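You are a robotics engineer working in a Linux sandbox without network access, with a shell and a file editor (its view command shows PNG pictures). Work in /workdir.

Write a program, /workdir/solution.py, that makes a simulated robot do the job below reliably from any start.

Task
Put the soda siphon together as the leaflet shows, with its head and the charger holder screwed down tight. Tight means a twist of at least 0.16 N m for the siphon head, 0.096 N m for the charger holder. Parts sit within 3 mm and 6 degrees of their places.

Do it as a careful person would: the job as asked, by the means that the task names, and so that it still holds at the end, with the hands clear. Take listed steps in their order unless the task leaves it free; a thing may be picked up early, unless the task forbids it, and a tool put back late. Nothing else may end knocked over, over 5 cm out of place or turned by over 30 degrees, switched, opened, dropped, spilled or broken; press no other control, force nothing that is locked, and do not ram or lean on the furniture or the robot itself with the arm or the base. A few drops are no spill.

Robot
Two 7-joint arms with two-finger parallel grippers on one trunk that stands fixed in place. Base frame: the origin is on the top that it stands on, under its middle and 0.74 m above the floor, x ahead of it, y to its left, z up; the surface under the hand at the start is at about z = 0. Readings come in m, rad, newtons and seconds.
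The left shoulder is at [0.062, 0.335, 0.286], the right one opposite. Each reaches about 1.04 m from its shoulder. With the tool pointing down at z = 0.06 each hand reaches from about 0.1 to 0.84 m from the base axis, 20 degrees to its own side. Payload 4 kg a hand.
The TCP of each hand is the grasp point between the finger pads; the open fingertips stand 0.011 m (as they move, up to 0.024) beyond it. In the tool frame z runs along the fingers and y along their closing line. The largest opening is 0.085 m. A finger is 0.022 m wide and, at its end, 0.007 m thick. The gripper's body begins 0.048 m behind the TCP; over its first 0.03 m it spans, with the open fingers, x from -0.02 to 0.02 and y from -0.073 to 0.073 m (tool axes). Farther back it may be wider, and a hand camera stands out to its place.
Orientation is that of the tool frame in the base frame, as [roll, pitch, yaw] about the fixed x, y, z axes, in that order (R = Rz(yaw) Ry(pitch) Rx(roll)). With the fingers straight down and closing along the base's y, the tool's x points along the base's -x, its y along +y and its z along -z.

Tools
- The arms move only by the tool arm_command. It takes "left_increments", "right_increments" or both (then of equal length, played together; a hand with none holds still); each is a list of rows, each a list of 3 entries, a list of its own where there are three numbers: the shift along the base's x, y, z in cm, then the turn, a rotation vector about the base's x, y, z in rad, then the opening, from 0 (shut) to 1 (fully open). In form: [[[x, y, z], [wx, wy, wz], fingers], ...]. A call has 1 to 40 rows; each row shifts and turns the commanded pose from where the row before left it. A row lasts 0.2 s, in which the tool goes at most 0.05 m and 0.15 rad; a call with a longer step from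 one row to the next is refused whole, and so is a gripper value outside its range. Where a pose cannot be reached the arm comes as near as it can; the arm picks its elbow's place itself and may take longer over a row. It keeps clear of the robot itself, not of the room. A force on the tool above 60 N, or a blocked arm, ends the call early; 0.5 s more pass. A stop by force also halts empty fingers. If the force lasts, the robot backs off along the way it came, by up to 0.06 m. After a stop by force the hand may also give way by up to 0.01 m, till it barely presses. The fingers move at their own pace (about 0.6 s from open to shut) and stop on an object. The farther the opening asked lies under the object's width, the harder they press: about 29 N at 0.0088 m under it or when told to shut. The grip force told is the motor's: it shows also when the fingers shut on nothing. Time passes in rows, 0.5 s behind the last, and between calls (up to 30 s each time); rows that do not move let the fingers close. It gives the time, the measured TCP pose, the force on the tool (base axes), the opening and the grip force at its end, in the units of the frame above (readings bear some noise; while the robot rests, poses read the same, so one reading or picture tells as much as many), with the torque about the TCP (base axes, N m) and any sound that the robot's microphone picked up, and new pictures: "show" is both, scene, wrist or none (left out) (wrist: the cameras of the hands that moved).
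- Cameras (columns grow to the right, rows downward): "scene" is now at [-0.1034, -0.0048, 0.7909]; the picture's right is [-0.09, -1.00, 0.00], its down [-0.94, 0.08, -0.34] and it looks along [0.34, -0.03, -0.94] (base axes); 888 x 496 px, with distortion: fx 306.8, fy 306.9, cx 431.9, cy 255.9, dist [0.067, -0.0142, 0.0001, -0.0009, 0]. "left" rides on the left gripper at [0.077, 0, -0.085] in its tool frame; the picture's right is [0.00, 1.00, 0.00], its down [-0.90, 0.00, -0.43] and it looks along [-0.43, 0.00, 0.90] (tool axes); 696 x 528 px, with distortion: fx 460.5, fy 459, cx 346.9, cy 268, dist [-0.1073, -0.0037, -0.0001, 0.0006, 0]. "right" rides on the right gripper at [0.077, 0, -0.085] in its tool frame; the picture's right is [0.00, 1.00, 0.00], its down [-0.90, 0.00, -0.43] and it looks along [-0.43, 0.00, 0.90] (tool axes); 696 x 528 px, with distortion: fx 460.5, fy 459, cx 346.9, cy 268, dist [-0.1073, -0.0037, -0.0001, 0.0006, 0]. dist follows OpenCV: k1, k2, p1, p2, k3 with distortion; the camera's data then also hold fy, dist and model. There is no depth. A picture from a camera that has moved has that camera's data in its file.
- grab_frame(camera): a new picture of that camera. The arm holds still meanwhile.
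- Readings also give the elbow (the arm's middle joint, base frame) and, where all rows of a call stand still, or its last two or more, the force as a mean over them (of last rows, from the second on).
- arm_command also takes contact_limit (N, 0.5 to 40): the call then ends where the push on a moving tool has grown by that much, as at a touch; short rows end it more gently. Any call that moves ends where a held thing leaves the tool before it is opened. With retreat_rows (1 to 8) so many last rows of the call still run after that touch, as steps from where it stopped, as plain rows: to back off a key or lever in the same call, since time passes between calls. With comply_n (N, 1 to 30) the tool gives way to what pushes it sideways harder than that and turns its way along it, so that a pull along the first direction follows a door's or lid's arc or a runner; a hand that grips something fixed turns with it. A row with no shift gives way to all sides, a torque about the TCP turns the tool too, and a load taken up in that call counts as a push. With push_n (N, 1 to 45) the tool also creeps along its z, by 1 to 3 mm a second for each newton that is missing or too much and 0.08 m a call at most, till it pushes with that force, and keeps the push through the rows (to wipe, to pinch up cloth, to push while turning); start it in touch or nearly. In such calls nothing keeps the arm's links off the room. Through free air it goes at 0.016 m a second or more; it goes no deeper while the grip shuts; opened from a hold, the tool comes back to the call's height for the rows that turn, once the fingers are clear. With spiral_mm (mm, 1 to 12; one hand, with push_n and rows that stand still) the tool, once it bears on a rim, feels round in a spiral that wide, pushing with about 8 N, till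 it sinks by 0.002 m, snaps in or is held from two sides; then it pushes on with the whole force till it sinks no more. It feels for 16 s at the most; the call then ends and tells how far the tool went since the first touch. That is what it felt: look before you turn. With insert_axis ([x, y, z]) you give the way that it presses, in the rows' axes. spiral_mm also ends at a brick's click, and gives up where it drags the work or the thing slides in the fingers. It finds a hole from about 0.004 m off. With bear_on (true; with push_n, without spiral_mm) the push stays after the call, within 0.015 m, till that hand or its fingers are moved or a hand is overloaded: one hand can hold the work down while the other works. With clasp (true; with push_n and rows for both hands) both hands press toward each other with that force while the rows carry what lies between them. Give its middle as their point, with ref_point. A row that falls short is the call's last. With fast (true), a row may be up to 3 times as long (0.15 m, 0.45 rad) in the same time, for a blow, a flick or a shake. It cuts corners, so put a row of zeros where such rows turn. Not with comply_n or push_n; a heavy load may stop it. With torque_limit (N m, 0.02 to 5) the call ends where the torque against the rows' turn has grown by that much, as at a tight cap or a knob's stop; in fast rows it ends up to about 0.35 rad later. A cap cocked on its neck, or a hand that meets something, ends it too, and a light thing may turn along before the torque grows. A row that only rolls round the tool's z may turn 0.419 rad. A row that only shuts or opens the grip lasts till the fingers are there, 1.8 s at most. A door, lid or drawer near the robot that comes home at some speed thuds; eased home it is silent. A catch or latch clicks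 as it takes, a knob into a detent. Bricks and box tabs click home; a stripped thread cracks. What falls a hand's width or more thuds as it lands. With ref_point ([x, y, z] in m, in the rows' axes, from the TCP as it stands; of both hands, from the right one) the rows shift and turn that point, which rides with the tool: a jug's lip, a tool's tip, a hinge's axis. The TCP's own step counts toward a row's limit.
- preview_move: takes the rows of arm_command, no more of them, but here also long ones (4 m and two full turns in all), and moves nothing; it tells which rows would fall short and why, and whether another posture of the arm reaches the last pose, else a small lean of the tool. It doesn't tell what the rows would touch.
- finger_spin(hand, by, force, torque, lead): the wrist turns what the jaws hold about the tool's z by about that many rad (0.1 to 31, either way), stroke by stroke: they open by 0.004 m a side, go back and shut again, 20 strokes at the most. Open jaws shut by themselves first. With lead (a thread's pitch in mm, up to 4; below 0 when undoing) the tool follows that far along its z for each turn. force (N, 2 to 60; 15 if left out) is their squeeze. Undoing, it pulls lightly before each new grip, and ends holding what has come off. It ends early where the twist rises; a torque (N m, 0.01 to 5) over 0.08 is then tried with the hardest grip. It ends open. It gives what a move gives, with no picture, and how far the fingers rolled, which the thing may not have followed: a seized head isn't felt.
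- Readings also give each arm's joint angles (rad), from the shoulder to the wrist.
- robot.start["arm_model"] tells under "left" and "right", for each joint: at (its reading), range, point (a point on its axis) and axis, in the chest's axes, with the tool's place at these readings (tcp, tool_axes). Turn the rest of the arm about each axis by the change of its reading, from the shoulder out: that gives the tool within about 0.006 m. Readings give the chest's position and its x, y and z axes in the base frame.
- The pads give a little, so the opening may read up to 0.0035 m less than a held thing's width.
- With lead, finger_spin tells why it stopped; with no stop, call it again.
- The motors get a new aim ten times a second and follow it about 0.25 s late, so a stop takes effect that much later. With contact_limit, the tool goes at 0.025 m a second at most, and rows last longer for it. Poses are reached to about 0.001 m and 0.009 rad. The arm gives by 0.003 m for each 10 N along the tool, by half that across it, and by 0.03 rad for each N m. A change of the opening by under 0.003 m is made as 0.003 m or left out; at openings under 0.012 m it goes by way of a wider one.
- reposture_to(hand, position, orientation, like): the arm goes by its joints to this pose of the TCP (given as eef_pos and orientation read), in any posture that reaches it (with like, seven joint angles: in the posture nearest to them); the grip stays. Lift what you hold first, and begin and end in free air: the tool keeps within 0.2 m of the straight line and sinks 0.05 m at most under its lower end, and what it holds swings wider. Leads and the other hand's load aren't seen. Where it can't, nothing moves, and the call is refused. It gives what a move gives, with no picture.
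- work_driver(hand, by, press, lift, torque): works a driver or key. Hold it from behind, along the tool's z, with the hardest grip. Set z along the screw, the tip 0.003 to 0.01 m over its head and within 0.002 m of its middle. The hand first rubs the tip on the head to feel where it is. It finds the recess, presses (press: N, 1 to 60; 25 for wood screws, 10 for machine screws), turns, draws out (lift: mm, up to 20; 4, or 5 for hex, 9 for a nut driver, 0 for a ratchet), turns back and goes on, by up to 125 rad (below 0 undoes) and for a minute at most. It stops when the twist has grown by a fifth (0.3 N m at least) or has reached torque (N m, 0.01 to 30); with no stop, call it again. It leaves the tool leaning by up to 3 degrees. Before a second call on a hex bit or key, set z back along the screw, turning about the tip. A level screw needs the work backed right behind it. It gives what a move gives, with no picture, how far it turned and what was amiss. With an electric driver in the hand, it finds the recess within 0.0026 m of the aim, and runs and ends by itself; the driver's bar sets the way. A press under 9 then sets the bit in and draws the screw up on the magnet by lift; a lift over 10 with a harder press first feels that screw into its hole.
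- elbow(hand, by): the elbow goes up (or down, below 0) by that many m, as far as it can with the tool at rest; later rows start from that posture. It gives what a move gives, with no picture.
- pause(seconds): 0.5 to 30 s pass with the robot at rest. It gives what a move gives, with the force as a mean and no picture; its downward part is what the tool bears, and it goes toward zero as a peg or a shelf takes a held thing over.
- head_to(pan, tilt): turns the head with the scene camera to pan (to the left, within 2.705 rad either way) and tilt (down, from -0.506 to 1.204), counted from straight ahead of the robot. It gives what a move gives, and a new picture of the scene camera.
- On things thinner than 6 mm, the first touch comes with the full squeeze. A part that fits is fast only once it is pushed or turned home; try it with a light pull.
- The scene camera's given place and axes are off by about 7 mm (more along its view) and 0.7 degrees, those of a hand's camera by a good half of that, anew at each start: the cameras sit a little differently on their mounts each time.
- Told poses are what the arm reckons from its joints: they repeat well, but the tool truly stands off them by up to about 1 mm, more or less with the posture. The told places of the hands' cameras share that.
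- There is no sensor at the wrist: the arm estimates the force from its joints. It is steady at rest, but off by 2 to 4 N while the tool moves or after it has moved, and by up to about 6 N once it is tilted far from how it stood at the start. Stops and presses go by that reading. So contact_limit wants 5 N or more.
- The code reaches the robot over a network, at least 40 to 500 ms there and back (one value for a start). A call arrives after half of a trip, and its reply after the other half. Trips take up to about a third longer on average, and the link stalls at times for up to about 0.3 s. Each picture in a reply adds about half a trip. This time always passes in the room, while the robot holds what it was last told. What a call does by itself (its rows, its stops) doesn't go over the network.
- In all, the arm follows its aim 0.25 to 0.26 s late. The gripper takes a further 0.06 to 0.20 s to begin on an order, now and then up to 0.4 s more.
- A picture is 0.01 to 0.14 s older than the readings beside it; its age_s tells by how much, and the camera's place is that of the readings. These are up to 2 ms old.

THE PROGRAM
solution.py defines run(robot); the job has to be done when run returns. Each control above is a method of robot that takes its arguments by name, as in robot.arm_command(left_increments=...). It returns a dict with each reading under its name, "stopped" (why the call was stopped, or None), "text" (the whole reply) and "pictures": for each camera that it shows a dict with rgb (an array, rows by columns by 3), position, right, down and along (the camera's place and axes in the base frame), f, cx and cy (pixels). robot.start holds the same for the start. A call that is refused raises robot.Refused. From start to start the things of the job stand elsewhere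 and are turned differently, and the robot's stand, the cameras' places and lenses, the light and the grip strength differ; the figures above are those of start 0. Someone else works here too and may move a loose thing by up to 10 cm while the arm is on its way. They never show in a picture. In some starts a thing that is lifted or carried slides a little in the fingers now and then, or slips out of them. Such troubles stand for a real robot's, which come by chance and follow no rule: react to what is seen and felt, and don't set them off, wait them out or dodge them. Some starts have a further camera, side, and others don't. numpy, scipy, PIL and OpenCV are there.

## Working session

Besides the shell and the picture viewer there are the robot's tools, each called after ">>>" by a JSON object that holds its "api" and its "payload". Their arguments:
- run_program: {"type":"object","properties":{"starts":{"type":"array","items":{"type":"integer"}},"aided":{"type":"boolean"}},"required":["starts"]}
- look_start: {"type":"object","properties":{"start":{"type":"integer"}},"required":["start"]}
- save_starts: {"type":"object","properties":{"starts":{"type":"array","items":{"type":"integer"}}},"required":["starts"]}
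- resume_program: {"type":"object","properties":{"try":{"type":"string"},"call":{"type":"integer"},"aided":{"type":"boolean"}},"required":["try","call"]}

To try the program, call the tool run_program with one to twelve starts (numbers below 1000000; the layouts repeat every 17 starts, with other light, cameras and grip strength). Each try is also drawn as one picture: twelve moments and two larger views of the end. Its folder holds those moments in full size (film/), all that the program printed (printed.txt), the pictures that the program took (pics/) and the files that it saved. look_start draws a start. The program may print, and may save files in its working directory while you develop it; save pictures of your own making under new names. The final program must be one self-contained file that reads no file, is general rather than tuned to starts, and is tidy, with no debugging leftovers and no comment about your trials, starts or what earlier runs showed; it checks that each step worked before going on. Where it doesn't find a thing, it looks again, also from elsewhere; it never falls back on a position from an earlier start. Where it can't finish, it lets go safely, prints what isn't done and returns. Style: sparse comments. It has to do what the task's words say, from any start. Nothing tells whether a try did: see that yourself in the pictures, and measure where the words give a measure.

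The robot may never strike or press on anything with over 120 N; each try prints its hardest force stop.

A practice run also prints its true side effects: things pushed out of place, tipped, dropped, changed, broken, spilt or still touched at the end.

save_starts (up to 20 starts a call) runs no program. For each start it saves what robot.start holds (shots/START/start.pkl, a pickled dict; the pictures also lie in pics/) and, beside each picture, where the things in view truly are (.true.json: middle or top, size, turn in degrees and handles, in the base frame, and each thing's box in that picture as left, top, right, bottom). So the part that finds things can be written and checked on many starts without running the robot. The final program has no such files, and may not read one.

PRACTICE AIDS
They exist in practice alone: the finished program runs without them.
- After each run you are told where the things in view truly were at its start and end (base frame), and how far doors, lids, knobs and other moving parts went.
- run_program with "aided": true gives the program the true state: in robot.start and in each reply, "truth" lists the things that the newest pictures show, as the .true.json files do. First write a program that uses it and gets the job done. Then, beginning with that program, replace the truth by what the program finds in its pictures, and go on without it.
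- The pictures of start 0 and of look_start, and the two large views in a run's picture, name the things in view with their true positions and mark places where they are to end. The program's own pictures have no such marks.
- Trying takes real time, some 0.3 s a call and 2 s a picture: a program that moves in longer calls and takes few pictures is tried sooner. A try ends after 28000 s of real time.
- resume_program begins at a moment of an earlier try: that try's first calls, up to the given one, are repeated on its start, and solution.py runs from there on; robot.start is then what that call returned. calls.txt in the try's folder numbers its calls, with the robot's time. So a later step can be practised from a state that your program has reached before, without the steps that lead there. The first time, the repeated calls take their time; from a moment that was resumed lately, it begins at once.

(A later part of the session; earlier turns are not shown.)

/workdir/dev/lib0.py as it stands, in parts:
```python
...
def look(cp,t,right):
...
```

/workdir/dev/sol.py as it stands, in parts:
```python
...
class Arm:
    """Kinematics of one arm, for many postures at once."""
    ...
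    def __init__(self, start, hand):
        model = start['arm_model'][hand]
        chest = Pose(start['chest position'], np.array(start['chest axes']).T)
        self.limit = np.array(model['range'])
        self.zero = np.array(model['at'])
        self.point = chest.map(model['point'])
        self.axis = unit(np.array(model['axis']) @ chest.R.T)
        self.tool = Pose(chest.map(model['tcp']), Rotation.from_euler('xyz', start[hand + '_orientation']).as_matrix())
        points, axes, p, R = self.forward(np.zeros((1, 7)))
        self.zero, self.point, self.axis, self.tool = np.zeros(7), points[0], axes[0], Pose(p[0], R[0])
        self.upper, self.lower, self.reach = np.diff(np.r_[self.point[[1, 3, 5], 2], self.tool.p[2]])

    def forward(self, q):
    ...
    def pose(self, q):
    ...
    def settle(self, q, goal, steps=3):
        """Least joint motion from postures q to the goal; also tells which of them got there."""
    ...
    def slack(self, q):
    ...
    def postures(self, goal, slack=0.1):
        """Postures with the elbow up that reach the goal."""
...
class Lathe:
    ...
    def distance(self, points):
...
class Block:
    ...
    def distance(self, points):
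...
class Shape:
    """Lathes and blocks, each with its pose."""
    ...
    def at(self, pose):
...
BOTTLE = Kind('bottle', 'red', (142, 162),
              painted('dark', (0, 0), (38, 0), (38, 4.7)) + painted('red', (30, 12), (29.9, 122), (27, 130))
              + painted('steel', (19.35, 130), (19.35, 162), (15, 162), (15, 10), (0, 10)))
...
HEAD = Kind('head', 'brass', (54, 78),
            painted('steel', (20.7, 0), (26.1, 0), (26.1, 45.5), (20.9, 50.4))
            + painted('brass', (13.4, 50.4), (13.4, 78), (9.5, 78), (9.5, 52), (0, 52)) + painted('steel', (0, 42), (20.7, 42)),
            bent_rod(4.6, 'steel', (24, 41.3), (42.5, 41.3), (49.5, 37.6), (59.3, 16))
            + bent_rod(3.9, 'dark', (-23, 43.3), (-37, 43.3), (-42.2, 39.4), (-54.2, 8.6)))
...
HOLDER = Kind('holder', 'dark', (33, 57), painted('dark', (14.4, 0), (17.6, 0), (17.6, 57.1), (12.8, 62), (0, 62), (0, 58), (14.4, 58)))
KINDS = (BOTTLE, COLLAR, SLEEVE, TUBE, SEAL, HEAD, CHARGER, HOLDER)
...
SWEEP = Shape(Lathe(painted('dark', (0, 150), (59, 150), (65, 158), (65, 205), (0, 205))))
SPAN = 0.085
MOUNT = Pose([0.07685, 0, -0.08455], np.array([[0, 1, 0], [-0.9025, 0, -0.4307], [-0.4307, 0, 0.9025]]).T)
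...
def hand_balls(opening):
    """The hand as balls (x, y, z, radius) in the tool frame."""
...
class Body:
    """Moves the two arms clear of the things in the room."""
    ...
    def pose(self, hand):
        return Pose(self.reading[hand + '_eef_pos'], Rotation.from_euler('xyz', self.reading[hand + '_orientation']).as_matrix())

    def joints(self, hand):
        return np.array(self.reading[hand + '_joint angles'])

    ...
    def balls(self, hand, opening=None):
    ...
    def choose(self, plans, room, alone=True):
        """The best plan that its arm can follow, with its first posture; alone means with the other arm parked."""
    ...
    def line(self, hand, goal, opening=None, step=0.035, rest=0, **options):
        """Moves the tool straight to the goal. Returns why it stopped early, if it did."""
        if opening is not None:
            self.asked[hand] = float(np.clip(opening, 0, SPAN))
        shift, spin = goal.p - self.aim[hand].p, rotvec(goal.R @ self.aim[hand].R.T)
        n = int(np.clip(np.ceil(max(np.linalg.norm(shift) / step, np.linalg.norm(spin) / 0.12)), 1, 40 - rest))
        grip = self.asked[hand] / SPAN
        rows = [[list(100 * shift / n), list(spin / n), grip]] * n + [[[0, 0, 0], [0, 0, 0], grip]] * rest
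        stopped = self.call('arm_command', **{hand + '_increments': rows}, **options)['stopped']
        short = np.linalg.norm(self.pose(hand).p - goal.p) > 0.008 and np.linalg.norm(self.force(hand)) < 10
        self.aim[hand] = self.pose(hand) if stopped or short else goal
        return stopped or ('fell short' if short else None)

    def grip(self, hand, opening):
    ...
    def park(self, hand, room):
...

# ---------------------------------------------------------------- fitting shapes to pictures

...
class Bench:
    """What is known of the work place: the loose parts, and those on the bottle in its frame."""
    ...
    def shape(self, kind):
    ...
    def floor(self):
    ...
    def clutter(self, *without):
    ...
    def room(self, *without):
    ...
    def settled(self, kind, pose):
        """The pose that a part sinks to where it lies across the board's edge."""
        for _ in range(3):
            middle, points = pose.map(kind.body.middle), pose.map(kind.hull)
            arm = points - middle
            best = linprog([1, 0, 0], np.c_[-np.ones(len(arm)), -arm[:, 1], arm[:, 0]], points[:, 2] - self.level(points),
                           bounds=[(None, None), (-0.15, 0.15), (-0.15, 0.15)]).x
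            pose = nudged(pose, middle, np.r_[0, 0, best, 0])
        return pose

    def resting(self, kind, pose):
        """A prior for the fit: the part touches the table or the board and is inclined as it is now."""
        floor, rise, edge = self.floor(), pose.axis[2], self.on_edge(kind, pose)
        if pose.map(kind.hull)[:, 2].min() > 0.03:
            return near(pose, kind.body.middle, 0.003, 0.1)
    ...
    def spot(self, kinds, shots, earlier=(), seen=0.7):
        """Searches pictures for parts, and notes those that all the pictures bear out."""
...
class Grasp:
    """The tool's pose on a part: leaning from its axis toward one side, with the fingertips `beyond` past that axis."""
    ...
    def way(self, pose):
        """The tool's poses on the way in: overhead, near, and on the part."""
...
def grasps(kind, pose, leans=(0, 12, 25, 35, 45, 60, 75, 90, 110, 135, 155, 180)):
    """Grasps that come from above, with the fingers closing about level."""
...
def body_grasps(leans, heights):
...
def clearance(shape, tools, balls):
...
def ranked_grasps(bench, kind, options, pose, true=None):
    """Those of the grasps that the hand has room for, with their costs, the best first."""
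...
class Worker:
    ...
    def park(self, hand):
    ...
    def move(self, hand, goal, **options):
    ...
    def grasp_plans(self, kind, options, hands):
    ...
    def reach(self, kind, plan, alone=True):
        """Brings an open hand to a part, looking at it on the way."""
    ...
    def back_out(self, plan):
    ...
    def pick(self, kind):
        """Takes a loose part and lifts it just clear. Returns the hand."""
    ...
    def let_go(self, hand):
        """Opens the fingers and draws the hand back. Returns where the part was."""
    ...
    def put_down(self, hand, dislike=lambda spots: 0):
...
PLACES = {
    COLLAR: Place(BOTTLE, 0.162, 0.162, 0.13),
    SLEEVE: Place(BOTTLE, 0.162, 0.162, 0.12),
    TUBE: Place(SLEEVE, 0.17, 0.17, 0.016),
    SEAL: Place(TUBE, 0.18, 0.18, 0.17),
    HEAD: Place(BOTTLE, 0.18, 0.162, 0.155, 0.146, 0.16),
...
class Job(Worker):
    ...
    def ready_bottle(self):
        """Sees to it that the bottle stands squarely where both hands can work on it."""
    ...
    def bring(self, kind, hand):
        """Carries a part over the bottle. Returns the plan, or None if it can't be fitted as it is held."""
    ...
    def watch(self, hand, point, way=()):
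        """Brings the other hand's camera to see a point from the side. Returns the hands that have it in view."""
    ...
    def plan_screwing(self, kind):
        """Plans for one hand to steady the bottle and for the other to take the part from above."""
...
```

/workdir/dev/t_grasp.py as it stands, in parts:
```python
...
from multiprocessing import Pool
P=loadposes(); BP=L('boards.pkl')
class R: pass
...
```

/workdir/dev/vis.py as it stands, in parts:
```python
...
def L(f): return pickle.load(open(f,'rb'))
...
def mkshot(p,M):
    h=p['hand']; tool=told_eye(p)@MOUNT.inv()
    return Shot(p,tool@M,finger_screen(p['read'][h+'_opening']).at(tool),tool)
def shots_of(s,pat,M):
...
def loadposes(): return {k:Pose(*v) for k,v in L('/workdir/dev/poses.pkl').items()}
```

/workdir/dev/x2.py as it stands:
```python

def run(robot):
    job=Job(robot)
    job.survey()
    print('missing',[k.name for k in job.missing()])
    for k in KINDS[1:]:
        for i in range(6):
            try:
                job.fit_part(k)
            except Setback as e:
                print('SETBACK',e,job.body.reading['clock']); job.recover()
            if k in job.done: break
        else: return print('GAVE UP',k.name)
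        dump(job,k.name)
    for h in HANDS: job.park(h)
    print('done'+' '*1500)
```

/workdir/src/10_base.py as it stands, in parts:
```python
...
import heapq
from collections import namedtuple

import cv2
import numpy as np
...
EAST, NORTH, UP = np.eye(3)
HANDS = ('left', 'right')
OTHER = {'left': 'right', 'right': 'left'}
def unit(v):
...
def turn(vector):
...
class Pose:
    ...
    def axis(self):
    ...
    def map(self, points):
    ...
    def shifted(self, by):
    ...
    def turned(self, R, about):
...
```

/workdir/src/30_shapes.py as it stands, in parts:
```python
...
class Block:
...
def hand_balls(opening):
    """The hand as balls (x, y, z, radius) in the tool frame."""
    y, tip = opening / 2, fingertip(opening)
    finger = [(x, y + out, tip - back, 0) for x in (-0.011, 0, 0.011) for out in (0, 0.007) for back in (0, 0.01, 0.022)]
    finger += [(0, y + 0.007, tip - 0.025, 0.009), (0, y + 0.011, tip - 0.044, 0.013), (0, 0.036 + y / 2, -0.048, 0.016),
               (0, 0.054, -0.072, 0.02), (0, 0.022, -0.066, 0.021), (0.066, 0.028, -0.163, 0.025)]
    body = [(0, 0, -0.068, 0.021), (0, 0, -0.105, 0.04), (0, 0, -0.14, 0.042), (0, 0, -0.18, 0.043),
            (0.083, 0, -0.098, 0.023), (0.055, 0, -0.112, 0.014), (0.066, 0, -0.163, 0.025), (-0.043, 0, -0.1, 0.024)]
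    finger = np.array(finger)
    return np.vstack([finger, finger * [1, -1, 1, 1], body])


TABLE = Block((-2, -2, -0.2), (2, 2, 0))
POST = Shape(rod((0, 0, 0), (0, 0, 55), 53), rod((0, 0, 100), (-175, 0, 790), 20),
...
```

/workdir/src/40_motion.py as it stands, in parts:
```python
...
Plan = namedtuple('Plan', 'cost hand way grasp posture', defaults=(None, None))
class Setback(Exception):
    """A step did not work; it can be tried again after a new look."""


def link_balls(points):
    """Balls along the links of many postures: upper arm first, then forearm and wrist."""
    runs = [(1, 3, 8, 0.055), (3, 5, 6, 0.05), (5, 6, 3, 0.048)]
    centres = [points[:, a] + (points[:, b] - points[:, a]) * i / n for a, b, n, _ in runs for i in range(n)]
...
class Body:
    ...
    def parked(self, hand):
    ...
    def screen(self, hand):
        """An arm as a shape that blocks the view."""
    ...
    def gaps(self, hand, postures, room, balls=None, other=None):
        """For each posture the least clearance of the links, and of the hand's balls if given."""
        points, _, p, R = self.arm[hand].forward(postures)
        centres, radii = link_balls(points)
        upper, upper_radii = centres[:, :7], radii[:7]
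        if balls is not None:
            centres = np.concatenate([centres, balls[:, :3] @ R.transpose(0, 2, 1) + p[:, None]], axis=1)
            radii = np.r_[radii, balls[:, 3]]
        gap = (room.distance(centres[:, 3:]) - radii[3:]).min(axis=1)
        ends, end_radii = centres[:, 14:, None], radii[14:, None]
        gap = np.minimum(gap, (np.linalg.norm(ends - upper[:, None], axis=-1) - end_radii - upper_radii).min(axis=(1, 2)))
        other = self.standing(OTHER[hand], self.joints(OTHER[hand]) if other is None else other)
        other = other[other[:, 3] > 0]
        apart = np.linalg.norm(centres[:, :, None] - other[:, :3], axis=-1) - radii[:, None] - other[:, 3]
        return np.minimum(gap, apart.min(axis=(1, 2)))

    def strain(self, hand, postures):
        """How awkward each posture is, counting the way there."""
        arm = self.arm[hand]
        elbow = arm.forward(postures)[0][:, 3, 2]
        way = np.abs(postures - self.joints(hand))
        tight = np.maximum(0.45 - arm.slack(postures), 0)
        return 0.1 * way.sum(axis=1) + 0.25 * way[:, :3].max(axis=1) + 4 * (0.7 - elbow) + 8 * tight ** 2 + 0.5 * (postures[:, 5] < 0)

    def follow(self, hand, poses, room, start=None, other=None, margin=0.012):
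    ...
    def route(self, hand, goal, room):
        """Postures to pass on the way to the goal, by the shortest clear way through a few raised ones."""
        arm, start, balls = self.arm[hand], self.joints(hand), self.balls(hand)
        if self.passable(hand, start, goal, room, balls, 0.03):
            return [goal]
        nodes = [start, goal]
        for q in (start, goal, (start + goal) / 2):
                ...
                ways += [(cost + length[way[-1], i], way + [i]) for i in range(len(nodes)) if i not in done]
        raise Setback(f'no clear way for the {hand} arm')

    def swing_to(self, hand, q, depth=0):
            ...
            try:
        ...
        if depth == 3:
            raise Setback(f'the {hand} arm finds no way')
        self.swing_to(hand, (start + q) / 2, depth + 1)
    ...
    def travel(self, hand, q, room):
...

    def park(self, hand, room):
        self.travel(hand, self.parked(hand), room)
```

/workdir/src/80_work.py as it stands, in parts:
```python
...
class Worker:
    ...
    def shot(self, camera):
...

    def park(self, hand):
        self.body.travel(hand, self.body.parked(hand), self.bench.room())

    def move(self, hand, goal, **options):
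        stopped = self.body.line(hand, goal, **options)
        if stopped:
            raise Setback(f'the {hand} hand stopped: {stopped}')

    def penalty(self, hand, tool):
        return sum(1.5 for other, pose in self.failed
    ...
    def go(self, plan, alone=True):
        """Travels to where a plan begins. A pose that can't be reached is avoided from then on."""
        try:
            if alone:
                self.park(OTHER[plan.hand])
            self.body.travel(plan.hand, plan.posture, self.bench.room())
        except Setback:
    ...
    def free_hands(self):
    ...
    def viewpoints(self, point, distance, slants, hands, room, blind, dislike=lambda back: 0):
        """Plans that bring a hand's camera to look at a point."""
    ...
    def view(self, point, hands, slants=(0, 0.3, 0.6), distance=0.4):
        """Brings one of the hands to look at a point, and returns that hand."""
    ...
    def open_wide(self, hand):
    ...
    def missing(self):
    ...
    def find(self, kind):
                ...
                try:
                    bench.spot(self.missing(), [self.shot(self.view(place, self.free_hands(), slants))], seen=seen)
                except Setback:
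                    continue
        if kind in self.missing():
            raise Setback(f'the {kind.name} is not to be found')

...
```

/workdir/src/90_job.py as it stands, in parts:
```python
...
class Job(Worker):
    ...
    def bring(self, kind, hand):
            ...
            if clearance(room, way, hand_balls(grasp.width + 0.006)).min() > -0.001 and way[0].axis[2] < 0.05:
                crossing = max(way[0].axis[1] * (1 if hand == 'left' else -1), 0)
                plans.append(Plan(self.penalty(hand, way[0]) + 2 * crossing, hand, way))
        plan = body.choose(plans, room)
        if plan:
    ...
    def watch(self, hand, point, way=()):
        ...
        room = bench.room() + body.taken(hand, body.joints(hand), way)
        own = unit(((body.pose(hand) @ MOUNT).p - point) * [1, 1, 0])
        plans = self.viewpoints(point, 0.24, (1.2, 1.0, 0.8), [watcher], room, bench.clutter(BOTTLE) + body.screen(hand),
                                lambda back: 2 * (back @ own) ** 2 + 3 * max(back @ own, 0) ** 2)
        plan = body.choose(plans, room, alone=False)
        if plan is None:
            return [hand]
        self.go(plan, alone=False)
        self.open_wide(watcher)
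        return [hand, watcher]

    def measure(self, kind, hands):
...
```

```bash
cd /workdir/dev && cat > mock.py <<'EOF'
from vis import *
P=loadposes(); BP=L('boards.pkl')
class Mock:
    class Refused(Exception): pass
    def __init__(self,s):
        self.start=L(f'/workdir/shots/{s}/start.pkl'); self.r={k:v for k,v in self.start.items() if k not in('pictures','arm_model')}; self.r['stopped']=None
        self.arm={h:Arm(self.start,h) for h in HANDS}; self.n=0
    def set(self,h,q):
        p=self.arm[h].pose(q); self.r[h+'_joint angles']=list(q); self.r[h+'_eef_pos']=list(p.p); self.r[h+'_orientation']=list(Rotation.from_matrix(p.R).as_euler('xyz'))
    def reposture_to(self,hand,position,orientation,like):
        self.r['clock']+=1+np.abs(np.array(like)-self.r[hand+'_joint angles']).max()*1.5; self.n+=1
        self.set(hand,np.array(like)); return dict(self.r)
    def arm_command(self,**k):
        for h in HANDS:
            for sh,w,g in k.get(h+'_increments',()):
                q=np.array(self.r[h+'_joint angles']); p=self.arm[h].pose(q)
                self.set(h,self.arm[h].settle(q[None],Pose(p.p+np.array(sh)/100,turn(w)@p.R))[0][0]); self.r[h+'_opening']=g*SPAN
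        return dict(self.r)
def make(s):
    job=Job(Mock(s)); B=job.bench=Bench(Pose(*BP[s]),job.body.frame)
    for k in KINDS:
        if (s,k.name) in P:
            p=P[s,k.name]; B.loose[k]=p.shifted(-UP*B.floor().distance(p.map(k.hull),1).min())
    job.look_at=lambda *a:None; job.shot=lambda *a:None; job.check_hold=lambda *a:True; job.gripping=lambda h:True
    job.squeeze=lambda plan:job.body.grip(plan.hand,plan.grasp.width)
    return job
EOF
cat > t_plan.py <<'EOF'
from mock import *
import sys,traceback
from multiprocessing import Pool
def one(s):
    job=make(s); B=job.bench; row=[]; t0=time.time()
    try:
        if BOTTLE not in B.loose: return
        a=B.loose[BOTTLE].p.copy(); job.ready_bottle(); row.append(f'{a[:2]}->{B.loose[BOTTLE].p[:2]} {time.time()-t0:.0f}s')
        for k in KINDS[1:]:
            pl=PLACES[k]
            if k in B.loose:
                for i in range(3):
                    h=job.pick(k); lean=np.degrees(job.held[h].grasp.lean); plan=job.bring(k,h)
                    if plan: break
                    job.put_down(h); row.append(f'{k.name[:4]} {lean:.0f} PUT')
                else: row.append('FAIL'); break
                hs=job.watch(h,B.loose[BOTTLE].map(pl.rim*UP),plan.way)
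                job.move(h,plan.way[2]); job.let_go(h)
                row.append(f'{k.name[:4]} {h[0]}{lean:.0f} c{plan.cost:.1f}'+(' NOWATCH' if len(hs)<2 else ''))
            B.mounted[k]=Pose(pl.rest*UP,np.eye(3))
            if pl.twist:
                st,tu=job.plan_screwing(k); job.reach(BOTTLE,st); job.reach(k,tu,alone=False); job.back_out(tu); job.back_out(st)
                row.append(f'screw {st.hand[0]}{np.degrees(st.grasp.lean):.0f} {st.cost:.1f} {tu.cost:.1f}'); B.mounted[k]=Pose(pl.tight*UP,np.eye(3))
        for h in HANDS: job.park(h)
    except Setback as e: row.append('SETBACK '+str(e))
    except Exception: traceback.print_exc()
    print(s,' | '.join(row),f'{time.time()-t0:.0f}s',job.body.robot.n,flush=True)
with Pool(2) as p: p.map(one,[int(a) for a in sys.argv[1:]] or range(17),1)
EOF
export OMP_NUM_THREADS=1 OPENBLAS_NUM_THREADS=1; timeout 560 python3 t_plan.py
```

```text
0 [0.24 0.04]->[0.24 0.04] 0s | coll r0 c0.4 | SETBACK no clear way for the right arm 23s 6
1 [0.23 0.03]->[0.23 0.03] 0s | coll r-12 c0.5 | slee r0 c0.4 | tube r0 c0.3 | seal r35 c0.6 | head r60 c1.0 | SETBACK no way to hold the bottle and turn the head 32s 39
2 [ 0.13 -0.19]->[ 0.36 -0.13] 2s | coll l0 c0.6 | slee l12 c0.8 | tube l0 c1.0 | seal r0 c0.5 | head r60 c0.8 | SETBACK no way to hold the bottle and turn the head 17s 39
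3 [0.25 0.02]->[0.25 0.02] 0s | coll r0 c0.3 | slee r12 c0.4 | tube l0 c0.4 | seal r0 c0.3 | SETBACK no clear way for the left arm 11s 24
4 [0.3  0.03]->[0.3  0.03] 0s | coll r0 c0.3 | slee r0 c0.4 | tube l0 c0.3 | seal r0 c0.3 | head l60 c1.3 | SETBACK no way to hold the bottle and turn the head 6s 28
6 [0.24 0.04]->[0.24 0.04] 0s | coll l0 c0.4 | slee l0 c0.3 | tube l0 c0.2 | seal l-12 c0.3 | head l60 c1.1 | SETBACK no way to hold the bottle and turn the head 6s 29
5 [ 0.21 -0.36]->[0.36 0.01] 2s | coll r0 c0.5 | slee l0 c0.4 | tube l0 c0.3 | seal r0 c0.3 | head l60 c1.1 | SETBACK no way to hold the bottle and turn the head 8s 29
7 [0.19 0.04]->[0.29 0.07] 1s | coll r-12 c0.5 | SETBACK no clear way for the left arm 16s 18
9 [0.25 0.04]->[0.25 0.04] 0s | coll r0 c0.4 | slee r45 c1.1 | tube l0 c0.5 | seal l25 c0.7 | head r60 c0.8 | SETBACK no way to hold the bottle and turn the head 7s 27
10 [0.31 0.07]->[0.31 0.07] 0s | coll r0 c0.4 | slee l12 c0.5 | tube l0 c0.3 | seal r0 c0.4 | head r60 c1.2 | SETBACK no way to hold the bottle and turn the head 6s 28
8 [0.2  0.22]->[0.32 0.02] 2s | coll r-12 c0.5 | slee r0 c0.3 | tube l0 c0.3 | seal r12 c0.4 | SETBACK no clear way for the left arm 30s 34
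12 [ 0.07 -0.2 ]->[ 0.32 -0.07] 2s | coll r12 c0.4 | slee r12 c0.4 | tube l0 c0.6 | seal r-12 c0.6 | head l60 c1.0 | SETBACK no way to hold the bottle and turn the head 8s 32
11 [ 0.11 -0.06]->[ 0.39 -0.07] 2s | coll r12 c0.5 | slee l12 c0.9 | tube l0 c0.9 | seal l0 c0.5 | head l60 c0.8 | SETBACK no way to hold the bottle and turn the head 10s 38
14 [ 0.17 -0.05]->[0.31 0.01] 1s | coll l0 c0.3 | slee l0 c0.3 | tube l0 c0.2 | seal r0 c0.4 | head l-75 c1.7 | SETBACK no way to hold the bottle and turn the head 10s 31
16 [0.22 0.18]->[0.32 0.02] 2s | SETBACK no clear way for the left arm 6s 6
15 [ 0.25 -0.11]->[ 0.25 -0.11] 0s | coll r0 c0.5 | slee r0 c0.4 | tube l0 c0.6 | seal r0 c0.6 | head l60 c1.2 | SETBACK no way to hold the bottle and turn the head 20s 36
```

```bash
cd /workdir/dev && cat > t_p2.py <<'EOF'
from mock import *
import sys,traceback
_r=Body.route
def route(self,hand,goal,room):
    try: return _r(self,hand,goal,room)
    except Setback:
        q=self.joints(hand); b=self.balls(hand)
        print(hand,q,goal,'other',self.joints(OTHER[hand]),'gaps',self.gaps(hand,np.array([q,goal]),room,b)*1000,self.gaps(hand,np.array([q,goal]),Shape(),b)*1000, self.pose(hand).p,self.pose(OTHER[hand]).p); traceback.print_stack(limit=5); raise
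Body.route=route
for s in (0,3,16,7):
    job=make(s); B=job.bench
    try:
        job.ready_bottle()
        for k in KINDS[1:6]:
            pl=PLACES[k]; h=job.pick(k); plan=job.bring(k,h); hs=job.watch(h,B.loose[BOTTLE].map(pl.rim*UP),plan.way); job.move(h,plan.way[2]); job.let_go(h); B.mounted[k]=Pose(pl.rest*UP,np.eye(3))
    except Setback as e: print(s,k.name,e)
job=make(10); B=job.bench
for k in KINDS[1:6]: B.loose.pop(k); B.mounted[k]=Pose(PLACES[k].rest*UP,np.eye(3))
holds = body_grasps((80, 85, 90, -85), (0.07, 0.09, 0.1, 0.108))
gaps = clearance(SWEEP, [grasp.tool for grasp in holds], hand_balls(0.06)).min(axis=1); print(gaps[:16]*1000)
holds = job.grasp_plans(BOTTLE, [grasp for grasp, gap in zip(holds, gaps) if gap > 0.01], HANDS); print(len(holds))
tops = [Grasp(HEAD, side, 0, 0, 0.02) for side in np.arange(12) * np.pi / 6]
for hand in HANDS:
    turning = job.body.choose(job.grasp_plans(HEAD, tops, [hand]), B.room()); print(turning and turning.posture)
    on = turning.way[-1]
    rolls = [on.turned(turn(a * UP), on.p) for a in np.arange(1, 6) * np.pi / 3]
    taken = job.body.taken(hand, turning.posture, [*turning.way, *rolls])
    print([round(clearance(taken, plan.way[1:], hand_balls(SPAN)).min()*1000) for plan in holds][:40])
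    print(job.body.choose([p for p in holds if p.hand!=hand],B.room()))
EOF
export OMP_NUM_THREADS=1 OPENBLAS_NUM_THREADS=1; timeout 560 python3 t_p2.py 2>&1 | grep -v "^    "
```

```text
  File "/workdir/dev/sol.py", line 1421, in pick
  File "/workdir/dev/sol.py", line 1374, in reach
  File "/workdir/dev/sol.py", line 1252, in go
  File "/workdir/dev/sol.py", line 628, in travel
  File "/workdir/dev/t_p2.py", line 8, in route
  File "/workdir/dev/sol.py", line 1374, in reach
  File "/workdir/dev/sol.py", line 1251, in go
  File "/workdir/dev/sol.py", line 1236, in park
  File "/workdir/dev/sol.py", line 628, in travel
  File "/workdir/dev/t_p2.py", line 8, in route
  File "/workdir/dev/t_p2.py", line 15, in <module>
  File "/workdir/dev/sol.py", line 1591, in watch
  File "/workdir/dev/sol.py", line 1252, in go
  File "/workdir/dev/sol.py", line 628, in travel
  File "/workdir/dev/t_p2.py", line 8, in route
  File "/workdir/dev/t_p2.py", line 15, in <module>
  File "/workdir/dev/sol.py", line 1591, in watch
  File "/workdir/dev/sol.py", line 1252, in go
  File "/workdir/dev/sol.py", line 628, in travel
  File "/workdir/dev/t_p2.py", line 8, in route
right [ 1.11  0.34 -0.    1.78  0.    1.03  2.42] [ 2.69  1.07  1.29  1.7  -0.43  0.9  -1.19] other [ 0.    0.1   0.    1.1   0.    1.9  -2.23] gaps [27.14 37.12] [82.   79.39] [0.24 0.04 0.21] [0.41 0.33 0.51]
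0 sleeve no clear way for the right arm
left [ 1.79  0.57 -0.    1.54  0.6   1.68  0.69] [0.   0.1  0.   1.1  0.   1.9  0.69] other [ 1.07  0.26 -0.    1.73 -0.    1.15 -0.02] gaps [31.56 82.  ] [57.33 82.  ] [ 0.15 -0.04  0.28] [0.25 0.02 0.25]
3 head no clear way for the left arm
left [ 0.    0.1   0.    1.1   0.    1.9  -2.55] [ 1.74  0.79 -0.    1.56  0.78  1.69 -2.56] other [ 0.88  0.25 -0.    1.85 -0.08  0.84  0.35] gaps [82.   38.15] [82.   58.87] [0.41 0.33 0.51] [0.32 0.02 0.23]
16 collar no clear way for the left arm
left [ 0.    0.1   0.    1.1   0.    1.9  -2.47] [ 1.71  0.47 -0.    1.77  0.64  1.52  0.66] other [ 1.04  0.39 -0.    1.48  0.    1.27  0.8 ] gaps [82.   48.44] [82.  62.4] [0.41 0.33 0.51] [0.29 0.07 0.27]
7 sleeve no clear way for the left arm
[16.42 12.59 12.59  8.85 25.56 18.22 17.66 16.03 34.93 24.91 22.4  21.86 13.19 13.19 13.19 13.19]
94
None
Traceback (most recent call last):
  File "/workdir/dev/t_p2.py", line 25, in <module>
AttributeError: 'NoneType' object has no attribute 'way'
```

```bash
cd /workdir && cat > dev/ed.py <<'EOF'
def sub(path, a, b):
    path='/workdir/src/'+path if not path.startswith('/') else path
    s=open(path).read(); assert s.count(a)==1,(path,a,s.count(a)); open(path,'w').write(s.replace(a,b))
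EOF
cd dev && python3 - <<'EOF'
from ed import sub
sub('30_shapes.py','(0, y + 0.007, tip - 0.025, 0.009), (0, y + 0.011, tip - 0.044, 0.013)','(0, y + 0.008, tip - 0.025, 0.008), (0, y + 0.012, tip - 0.044, 0.012)')
sub('40_motion.py','''        elbow = arm.forward(postures)[0][:, 3, 2]
        way = np.abs(postures - self.joints(hand))
        tight = np.maximum(0.45 - arm.slack(postures), 0)
        return 0.1 * way.sum(axis=1) + 0.25 * way[:, :3].max(axis=1) + 4 * (0.7 - elbow) + 8 * tight ** 2 + 0.5 * (postures[:, 5] < 0)
''','''        points = arm.forward(postures)[0]
        way = np.abs(postures - self.joints(hand))
        tight = np.maximum(0.45 - arm.slack(postures), 0)
        crossing = np.maximum(0.05 - points[:, 5, 1] * np.sign(arm.point[0, 1]), 0)
        return (0.1 * way.sum(axis=1) + 0.25 * way[:, :3].max(axis=1) + 4 * (0.7 - points[:, 3, 2]) + 8 * tight ** 2
                + 0.5 * (postures[:, 5] < 0) + 5 * crossing)
''')
sub('90_job.py','''                crossing = max(way[0].axis[1] * (1 if hand == 'left' else -1), 0)
                plans.append(Plan(self.penalty(hand, way[0]) + 2 * crossing, hand, way))
''','''                plans.append(Plan(self.penalty(hand, way[0]), hand, way))
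''')
sub('90_job.py','''        plans = self.viewpoints(point, 0.24, (1.2, 1.0, 0.8), [watcher], room, bench.clutter(BOTTLE) + body.screen(hand),
                                lambda back: 2 * (back @ own) ** 2 + 3 * max(back @ own, 0) ** 2)
        plan = body.choose(plans, room, alone=False)
        if plan is None:
            return [hand]
        self.go(plan, alone=False)
        self.open_wide(watcher)
        return [hand, watcher]
''','''        for _ in range(3):
            plan = body.choose(self.viewpoints(point, 0.24, (1.2, 1.0, 0.8), [watcher], room, bench.clutter(BOTTLE) + body.screen(hand),
                                               lambda back: 2 * (back @ own) ** 2 + 3 * max(back @ own, 0) ** 2), room, alone=False)
            if plan is None:
                break
            with suppress(Setback):
                self.go(plan, alone=False)
                self.open_wide(watcher)
                return [hand, watcher]
        self.park(watcher)
        return [hand]
''')
sub('10_base.py','from collections import namedtuple\n','from collections import namedtuple\nfrom contextlib import suppress\n')
sub('80_work.py','''                try:
                    bench.spot(self.missing(), [self.shot(self.view(place, self.free_hands(), slants))], seen=seen)
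                except Setback:
                    continue
''','''                with suppress(Setback):
                    bench.spot(self.missing(), [self.shot(self.view(place, self.free_hands(), slants))], seen=seen)
''')
sub('80_work.py','''            if alone:
                self.park(OTHER[plan.hand])
''','''            if alone:
                self.park(OTHER[plan.hand])
''')
sub('80_work.py','''    def park(self, hand):
        self.body.travel(hand, self.body.parked(hand), self.bench.room())
''','''    def park(self, hand):
        """Parks an arm; if its way is barred, the other one goes first."""
        body, room = self.body, self.bench.room()
        try:
            body.travel(hand, body.parked(hand), room)
        except Blocked:
            for arm in (OTHER[hand], hand):
                body.travel(arm, body.parked(arm), room)
''')
sub('40_motion.py','''    """A step did not work; it can be tried again after a new look."""
''','''    """A step did not work; it can be tried again after a new look."""


class Blocked(Setback):
    """An arm has no way to its goal."""
''')
sub('40_motion.py',"raise Setback(f'no clear way for","raise Blocked(f'no clear way for")
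sub('40_motion.py',"raise Setback(f'the {hand} arm finds no way')","raise Blocked(f'the {hand} arm finds no way')")
sub('90_job.py','''            with suppress(Setback):
                self.go(plan, alone=False)
                self.open_wide(watcher)
                return [hand, watcher]
        self.park(watcher)
''','''            with suppress(Blocked):
                self.go(plan, alone=False)
                self.open_wide(watcher)
                return [hand, watcher]
        body.travel(watcher, body.parked(watcher), bench.room())
''')
sub('40_motion.py','''
    def park(self, hand, room):
        self.travel(hand, self.parked(hand), room)
''','')
EOF
./build.sh dev/dbg.py dev/x2.py; export OMP_NUM_THREADS=1 OPENBLAS_NUM_THREADS=1; timeout 570 python3 t_plan.py
```

```text
1 [0.23 0.03]->[0.23 0.03] 0s | coll r12 c0.6 | slee l45 c0.5 | tube l0 c0.3 | seal l25 c0.4 | head l60 c1.1 | screw l80 7.6 0.9 | char r12 c0.9 | hold r60 c0.9 | screw l80 7.7 1.0 10s 54
0 [0.24 0.04]->[0.24 0.04] 0s | coll r0 c0.9 | slee l35 c1.0 | tube l0 c0.7 | seal r35 c0.5 | head r60 c0.8 | screw l80 7.6 0.9 | char r25 c0.5 | hold r60 c0.9 | screw l80 7.6 0.9 11s 51
3 [0.25 0.02]->[0.25 0.02] 0s | coll r0 c0.7 | slee l45 c0.5 | tube l0 c0.6 | seal l25 c0.4 | head r60 c1.0 | screw l80 7.7 0.8 | char r25 c0.5 | hold r60 c1.2 | screw l80 7.7 0.8 11s 51
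2 [ 0.13 -0.19]->[ 0.36 -0.13] 2s | coll l0 c1.4 | slee l12 c1.4 | tube l0 c1.9 | seal l45 c0.4 | head r60 c0.7 | screw l80 7.7 0.5 | char r12 c0.5 | SETBACK the holder is out of reach 13s 49
4 [0.3  0.03]->[0.3  0.03] 0s | coll l-12 c0.6 | slee l35 c0.5 | tube l0 c0.4 | seal l12 c0.5 | head l60 c1.3 | screw l80 7.7 0.8 | char r0 c0.7 | hold r60 c0.7 | screw r80 7.8 0.5 10s 53
5 [ 0.21 -0.36]->[0.36 0.01] 2s | coll r0 c0.8 | slee r35 c0.6 | tube l0 c0.5 | seal l12 c0.4 | head l60 c1.2 | screw l80 7.6 0.9 | char r0 c0.9 | hold r60 c0.7 | screw l80 7.7 0.9 12s 54
6 [0.24 0.04]->[0.24 0.04] 0s | coll l0 c0.4 | slee r12 c0.5 | tube l0 c0.3 | seal l-12 c0.3 | head r60 c0.9 | screw l80 7.6 1.0 | char r0 c1.1 | hold 110 PUT | hold r60 c0.9 | screw l80 7.6 1.0 10s 50
8 [0.2  0.22]->[0.32 0.02] 2s | coll l25 c0.4 | slee l12 c0.4 | tube l0 c0.5 | seal l45 c0.5 | head r60 c1.5 | screw l80 8.1 1.1 | char r0 c0.9 | hold r60 c0.7 | screw l80 7.7 0.9 15s 66
7 [0.19 0.04]->[0.29 0.07] 2s | coll l-25 c0.9 | slee l0 c0.3 | tube l0 c0.3 | seal l35 c0.5 | head r60 c0.7 | screw r80 8.0 0.4 | char r0 c1.2 | hold l60 c1.0 | screw r80 7.8 0.5 24s 54
9 [0.25 0.04]->[0.25 0.04] 0s | coll l-25 c0.8 | slee r45 c1.2 | tube l0 c0.6 | seal l25 c0.7 | head r60 c0.8 | screw l80 7.5 1.0 | char r12 c0.7 | hold 110 PUT | hold l60 c0.9 | screw l80 7.7 1.0 11s 52
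10 [0.31 0.07]->[0.31 0.07] 0s | coll l-25 c0.6 | slee l-12 c0.6 | tube l0 c0.3 | seal l0 c0.3 | head l60 c1.3 | screw r80 7.7 0.5 | char r12 c1.0 | hold r45 c0.5 | screw r80 7.9 0.4 9s 58
11 [ 0.11 -0.06]->[ 0.39 -0.07] 2s | coll l45 c0.5 | slee l12 c1.2 | tube l0 c1.5 | seal l0 c1.1 | head l60 c1.1 | screw l80 7.6 0.6 | char l12 c0.7 | hold l60 c1.1 | screw l80 7.7 0.6 15s 69
12 [ 0.07 -0.2 ]->[ 0.31 -0.07] 1s | coll r12 c0.5 | slee l45 c0.6 | tube l0 c1.2 | seal l35 c0.7 | head l60 c1.0 | screw l80 7.6 0.4 | char r12 c0.5 | hold -110 PUT | hold r60 c0.8 | screw l80 7.7 0.5 15s 53
14 [ 0.17 -0.05]->[0.31 0.01] 2s | coll r0 c0.6 | slee r-12 c0.4 | tube l0 c0.4 | seal l35 c0.4 | head l75 c1.4 | screw l80 7.8 0.7 | char r12 c0.6 | screw l80 7.9 0.5 12s 50
16 [0.22 0.18]->[0.32 0.02] 2s | coll l-25 c0.9 | slee r0 c0.8 | tube l0 c0.6 | seal l25 c0.5 | head r60 c0.7 | screw l80 7.8 0.9 | char r12 c0.6 | hold r60 c0.8 | screw l80 7.7 0.9 12s 56
15 [ 0.25 -0.11]->[ 0.25 -0.11] 0s | coll l0 c1.3 | slee l-12 c1.1 | tube l0 c1.4 | seal l45 c0.6 | SETBACK no clear way for the left arm 41s 28
```

```bash
cd /workdir/dev && python3 - <<'EOF'
from ed import sub
sub('40_motion.py','crossing = np.maximum(0.05 - points[:, 5, 1] * np.sign(arm.point[0, 1]), 0)','crossing = np.maximum(-0.05 - points[:, 5, 1] * np.sign(arm.point[0, 1]), 0)')
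sub('90_job.py','''        own = unit(((body.pose(hand) @ MOUNT).p - point) * [1, 1, 0])
''','''        own = unit(((body.pose(hand) @ MOUNT).p - point) * [1, 1, 0])
        side = NORTH if watcher == 'left' else -NORTH

        def dislike(back):
            return 2 * (back @ own) ** 2 + 3 * max(back @ own, 0) ** 2 + 1.5 * max(0.6 - back @ side, 0)
''')
sub('90_job.py','''            plan = body.choose(self.viewpoints(point, 0.24, (1.2, 1.0, 0.8), [watcher], room, bench.clutter(BOTTLE) + body.screen(hand),
                                               lambda back: 2 * (back @ own) ** 2 + 3 * max(back @ own, 0) ** 2), room, alone=False)
''','''            plans = self.viewpoints(point, 0.24, (1.2, 1.0, 0.8), [watcher], room, bench.clutter(BOTTLE) + body.screen(hand), dislike)
            plan = body.choose(plans, room, alone=False)
''')
EOF
./build.sh dev/dbg.py dev/x2.py; cat > t_p2.py <<'EOF'
from mock import *
import sys,traceback
_r=Body.route
def route(self,hand,goal,room):
    try: return _r(self,hand,goal,room)
    except Setback:
        q=self.joints(hand); b=self.balls(hand)
        print(hand,q,goal,'other',self.joints(OTHER[hand]),'gaps',self.gaps(hand,np.array([q,goal]),room,b)*1000,self.gaps(hand,np.array([q,goal]),Shape(),b)*1000, self.pose(hand).p,self.pose(OTHER[hand]).p,self.arm[hand].pose(goal).p,[f.name for f in traceback.extract_stack()][1:]); raise
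Body.route=route
for s in (15,):
    job=make(s); B=job.bench
    try:
        job.ready_bottle()
        for k in KINDS[1:6]:
            pl=PLACES[k]; h=job.pick(k); plan=job.bring(k,h); hs=job.watch(h,B.loose[BOTTLE].map(pl.rim*UP),plan.way); job.move(h,plan.way[2]); job.let_go(h); B.mounted[k]=Pose(pl.rest*UP,np.eye(3))
    except Setback as e: print(s,k.name,e)
job=make(2); B=job.bench
print({k.name:(p.p,p.axis) for k,p in B.loose.items()}, B.board.p)
job.ready_bottle(); print(B.loose[BOTTLE].p)
p=B.loose[HOLDER]; G=ranked_grasps(B,HOLDER,list(grasps(HOLDER,p)),p); print(len(G))
EOF
export OMP_NUM_THREADS=1 OPENBLAS_NUM_THREADS=1; timeout 560 python3 t_p2.py 2>&1
```

```text
right [0.   0.1  0.   1.1  0.   1.9  2.41] [ 2.56  0.56 -0.01  2.42  0.7   1.35  1.81] other [ 1.17  0.41 -0.    1.06  0.    1.67 -0.13] gaps [82.   4.5] [82.   4.5] [ 0.41 -0.33  0.51] [ 0.25 -0.11  0.39] [ 0.12 -0.14  0.23] ['watch', 'go', 'travel', 'route']
left [ 0.61  0.45  0.02  1.85 -0.9   1.13 -0.98] [ 2.5   1.16  1.19  1.35 -0.31  1.49 -1.05] other [ 0.    0.1   0.    1.1   0.    1.9  -0.59] gaps [38.69 52.13] [82.   54.97] [ 0.27 -0.08  0.24] [ 0.41 -0.33  0.51] [ 0.03 -0.11  0.14] ['pick', 'reach', 'go', 'travel', 'route']
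15 head no clear way for the left arm
{'bottle': (array([ 0.13, -0.19, -0.  ]), array([-0., -0.,  1.])), 'collar': (array([0.29, 0.07, 0.01]), array([0.01, 0.  , 1.  ])), 'sleeve': (array([0.3 , 0.28, 0.01]), array([0., 0., 1.])), 'tube': (array([0.34, 0.18, 0.01]), array([-0.,  0.,  1.])), 'seal': (array([0.19, 0.14, 0.  ]), array([-0.33, -0.01,  0.94])), 'head': (array([ 0.27, -0.26,  0.03]), array([ 0.39, -0.92, -0.  ])), 'charger': (array([ 0.31, -0.39,  0.01]), array([ 0., -0.,  1.])), 'holder': (array([ 0.18, -0.06,  0.02]), array([-0.38, -0.92,  0.05]))} [ 0.36 -0.08 -0.  ]
[ 0.36 -0.13  0.01]
0
```

```bash
cd /workdir/dev && cat > t_p2.py <<'EOF'
from mock import *
job=make(2); B=job.bench
p=B.loose[HOLDER]; print(p.p*1000,p.R)
gs=list(grasps(HOLDER,p)); print(len(gs))
for g in gs:
    if g.spare<0.015 and abs(g.tool.R.T@p.R.T@UP)[1]<0.1:
        w=g.way(p); b=hand_balls(g.width+0.003); sl=np.where(b[:,3]>0,0.004,0)
        own=clearance(HOLDER.shape.at(p),[w[2]],b)[0]
        print(np.degrees([g.side,g.lean]),g.beyond,'contact',round(g.contact*1000),'floor',round((clearance(B.floor(),[w[2]],b)-sl).min()*1000,1),'clut',round(clearance(B.clutter(HOLDER),w,b).min()*1000),'own',round(own.min()*1000,1),own.argmin())
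print(len(ranked_grasps(B,HOLDER,gs,p)))
EOF
python3 t_p2.py | head -50
```

```text
[175.52 -61.43  17.9 ] [[-0.    0.   -0.38]
 [-0.   -0.   -0.92]
 [-0.    0.    0.05]]
0
0
```

```bash
cd /workdir/dev && python3 - <<'EOF'
from ed import sub
sub('40_motion.py','''        """For each posture the least clearance of the links, and of the hand's balls if given."""
        points, _, p, R = self.arm[hand].forward(postures)
        centres, radii = link_balls(points)
        upper, upper_radii = centres[:, :7], radii[:7]
        if balls is not None:
            centres = np.concatenate([centres, balls[:, :3] @ R.transpose(0, 2, 1) + p[:, None]], axis=1)
            radii = np.r_[radii, balls[:, 3]]
        gap = (room.distance(centres[:, 3:]) - radii[3:]).min(axis=1)
''','''        """For each posture the arm's least clearance. The hand is kept from the room only if its balls are given."""
        points, _, p, R = self.arm[hand].forward(postures)
        centres, radii = link_balls(points)
        upper, upper_radii = centres[:, :7], radii[:7]
        exposed = slice(3, len(radii) if balls is None else None)
        balls = HAND_BULK if balls is None else balls
        centres = np.concatenate([centres, balls[:, :3] @ R.transpose(0, 2, 1) + p[:, None]], axis=1)
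        radii = np.r_[radii, balls[:, 3]]
        gap = (room.distance(centres[:, exposed]) - radii[exposed]).min(axis=1)
''')
sub('30_shapes.py','''TABLE = Block(''','''HAND_BULK = hand_balls(SPAN)[hand_balls(SPAN)[:, 3] > 0.015]
TABLE = Block(''')
EOF
./build.sh dev/dbg.py dev/x2.py; export OMP_NUM_THREADS=1 OPENBLAS_NUM_THREADS=1; timeout 200 python3 t_plan.py 15 10
```

```text
10 [0.31 0.07]->[0.31 0.07] 0s | coll r0 c0.5 | slee l12 c0.5 | tube l0 c0.3 | seal r0 c0.5 | head r60 c1.2 | screw r80 7.6 0.4 | char r12 c0.8 | hold r45 c0.5 | screw r80 7.9 0.4 10s 54
15 [ 0.25 -0.11]->[ 0.25 -0.11] 0s | coll r0 c0.5 | slee r0 c0.4 | tube l0 c0.9 | seal l45 c0.6 | SETBACK no clear way for the left arm 50s 28
```

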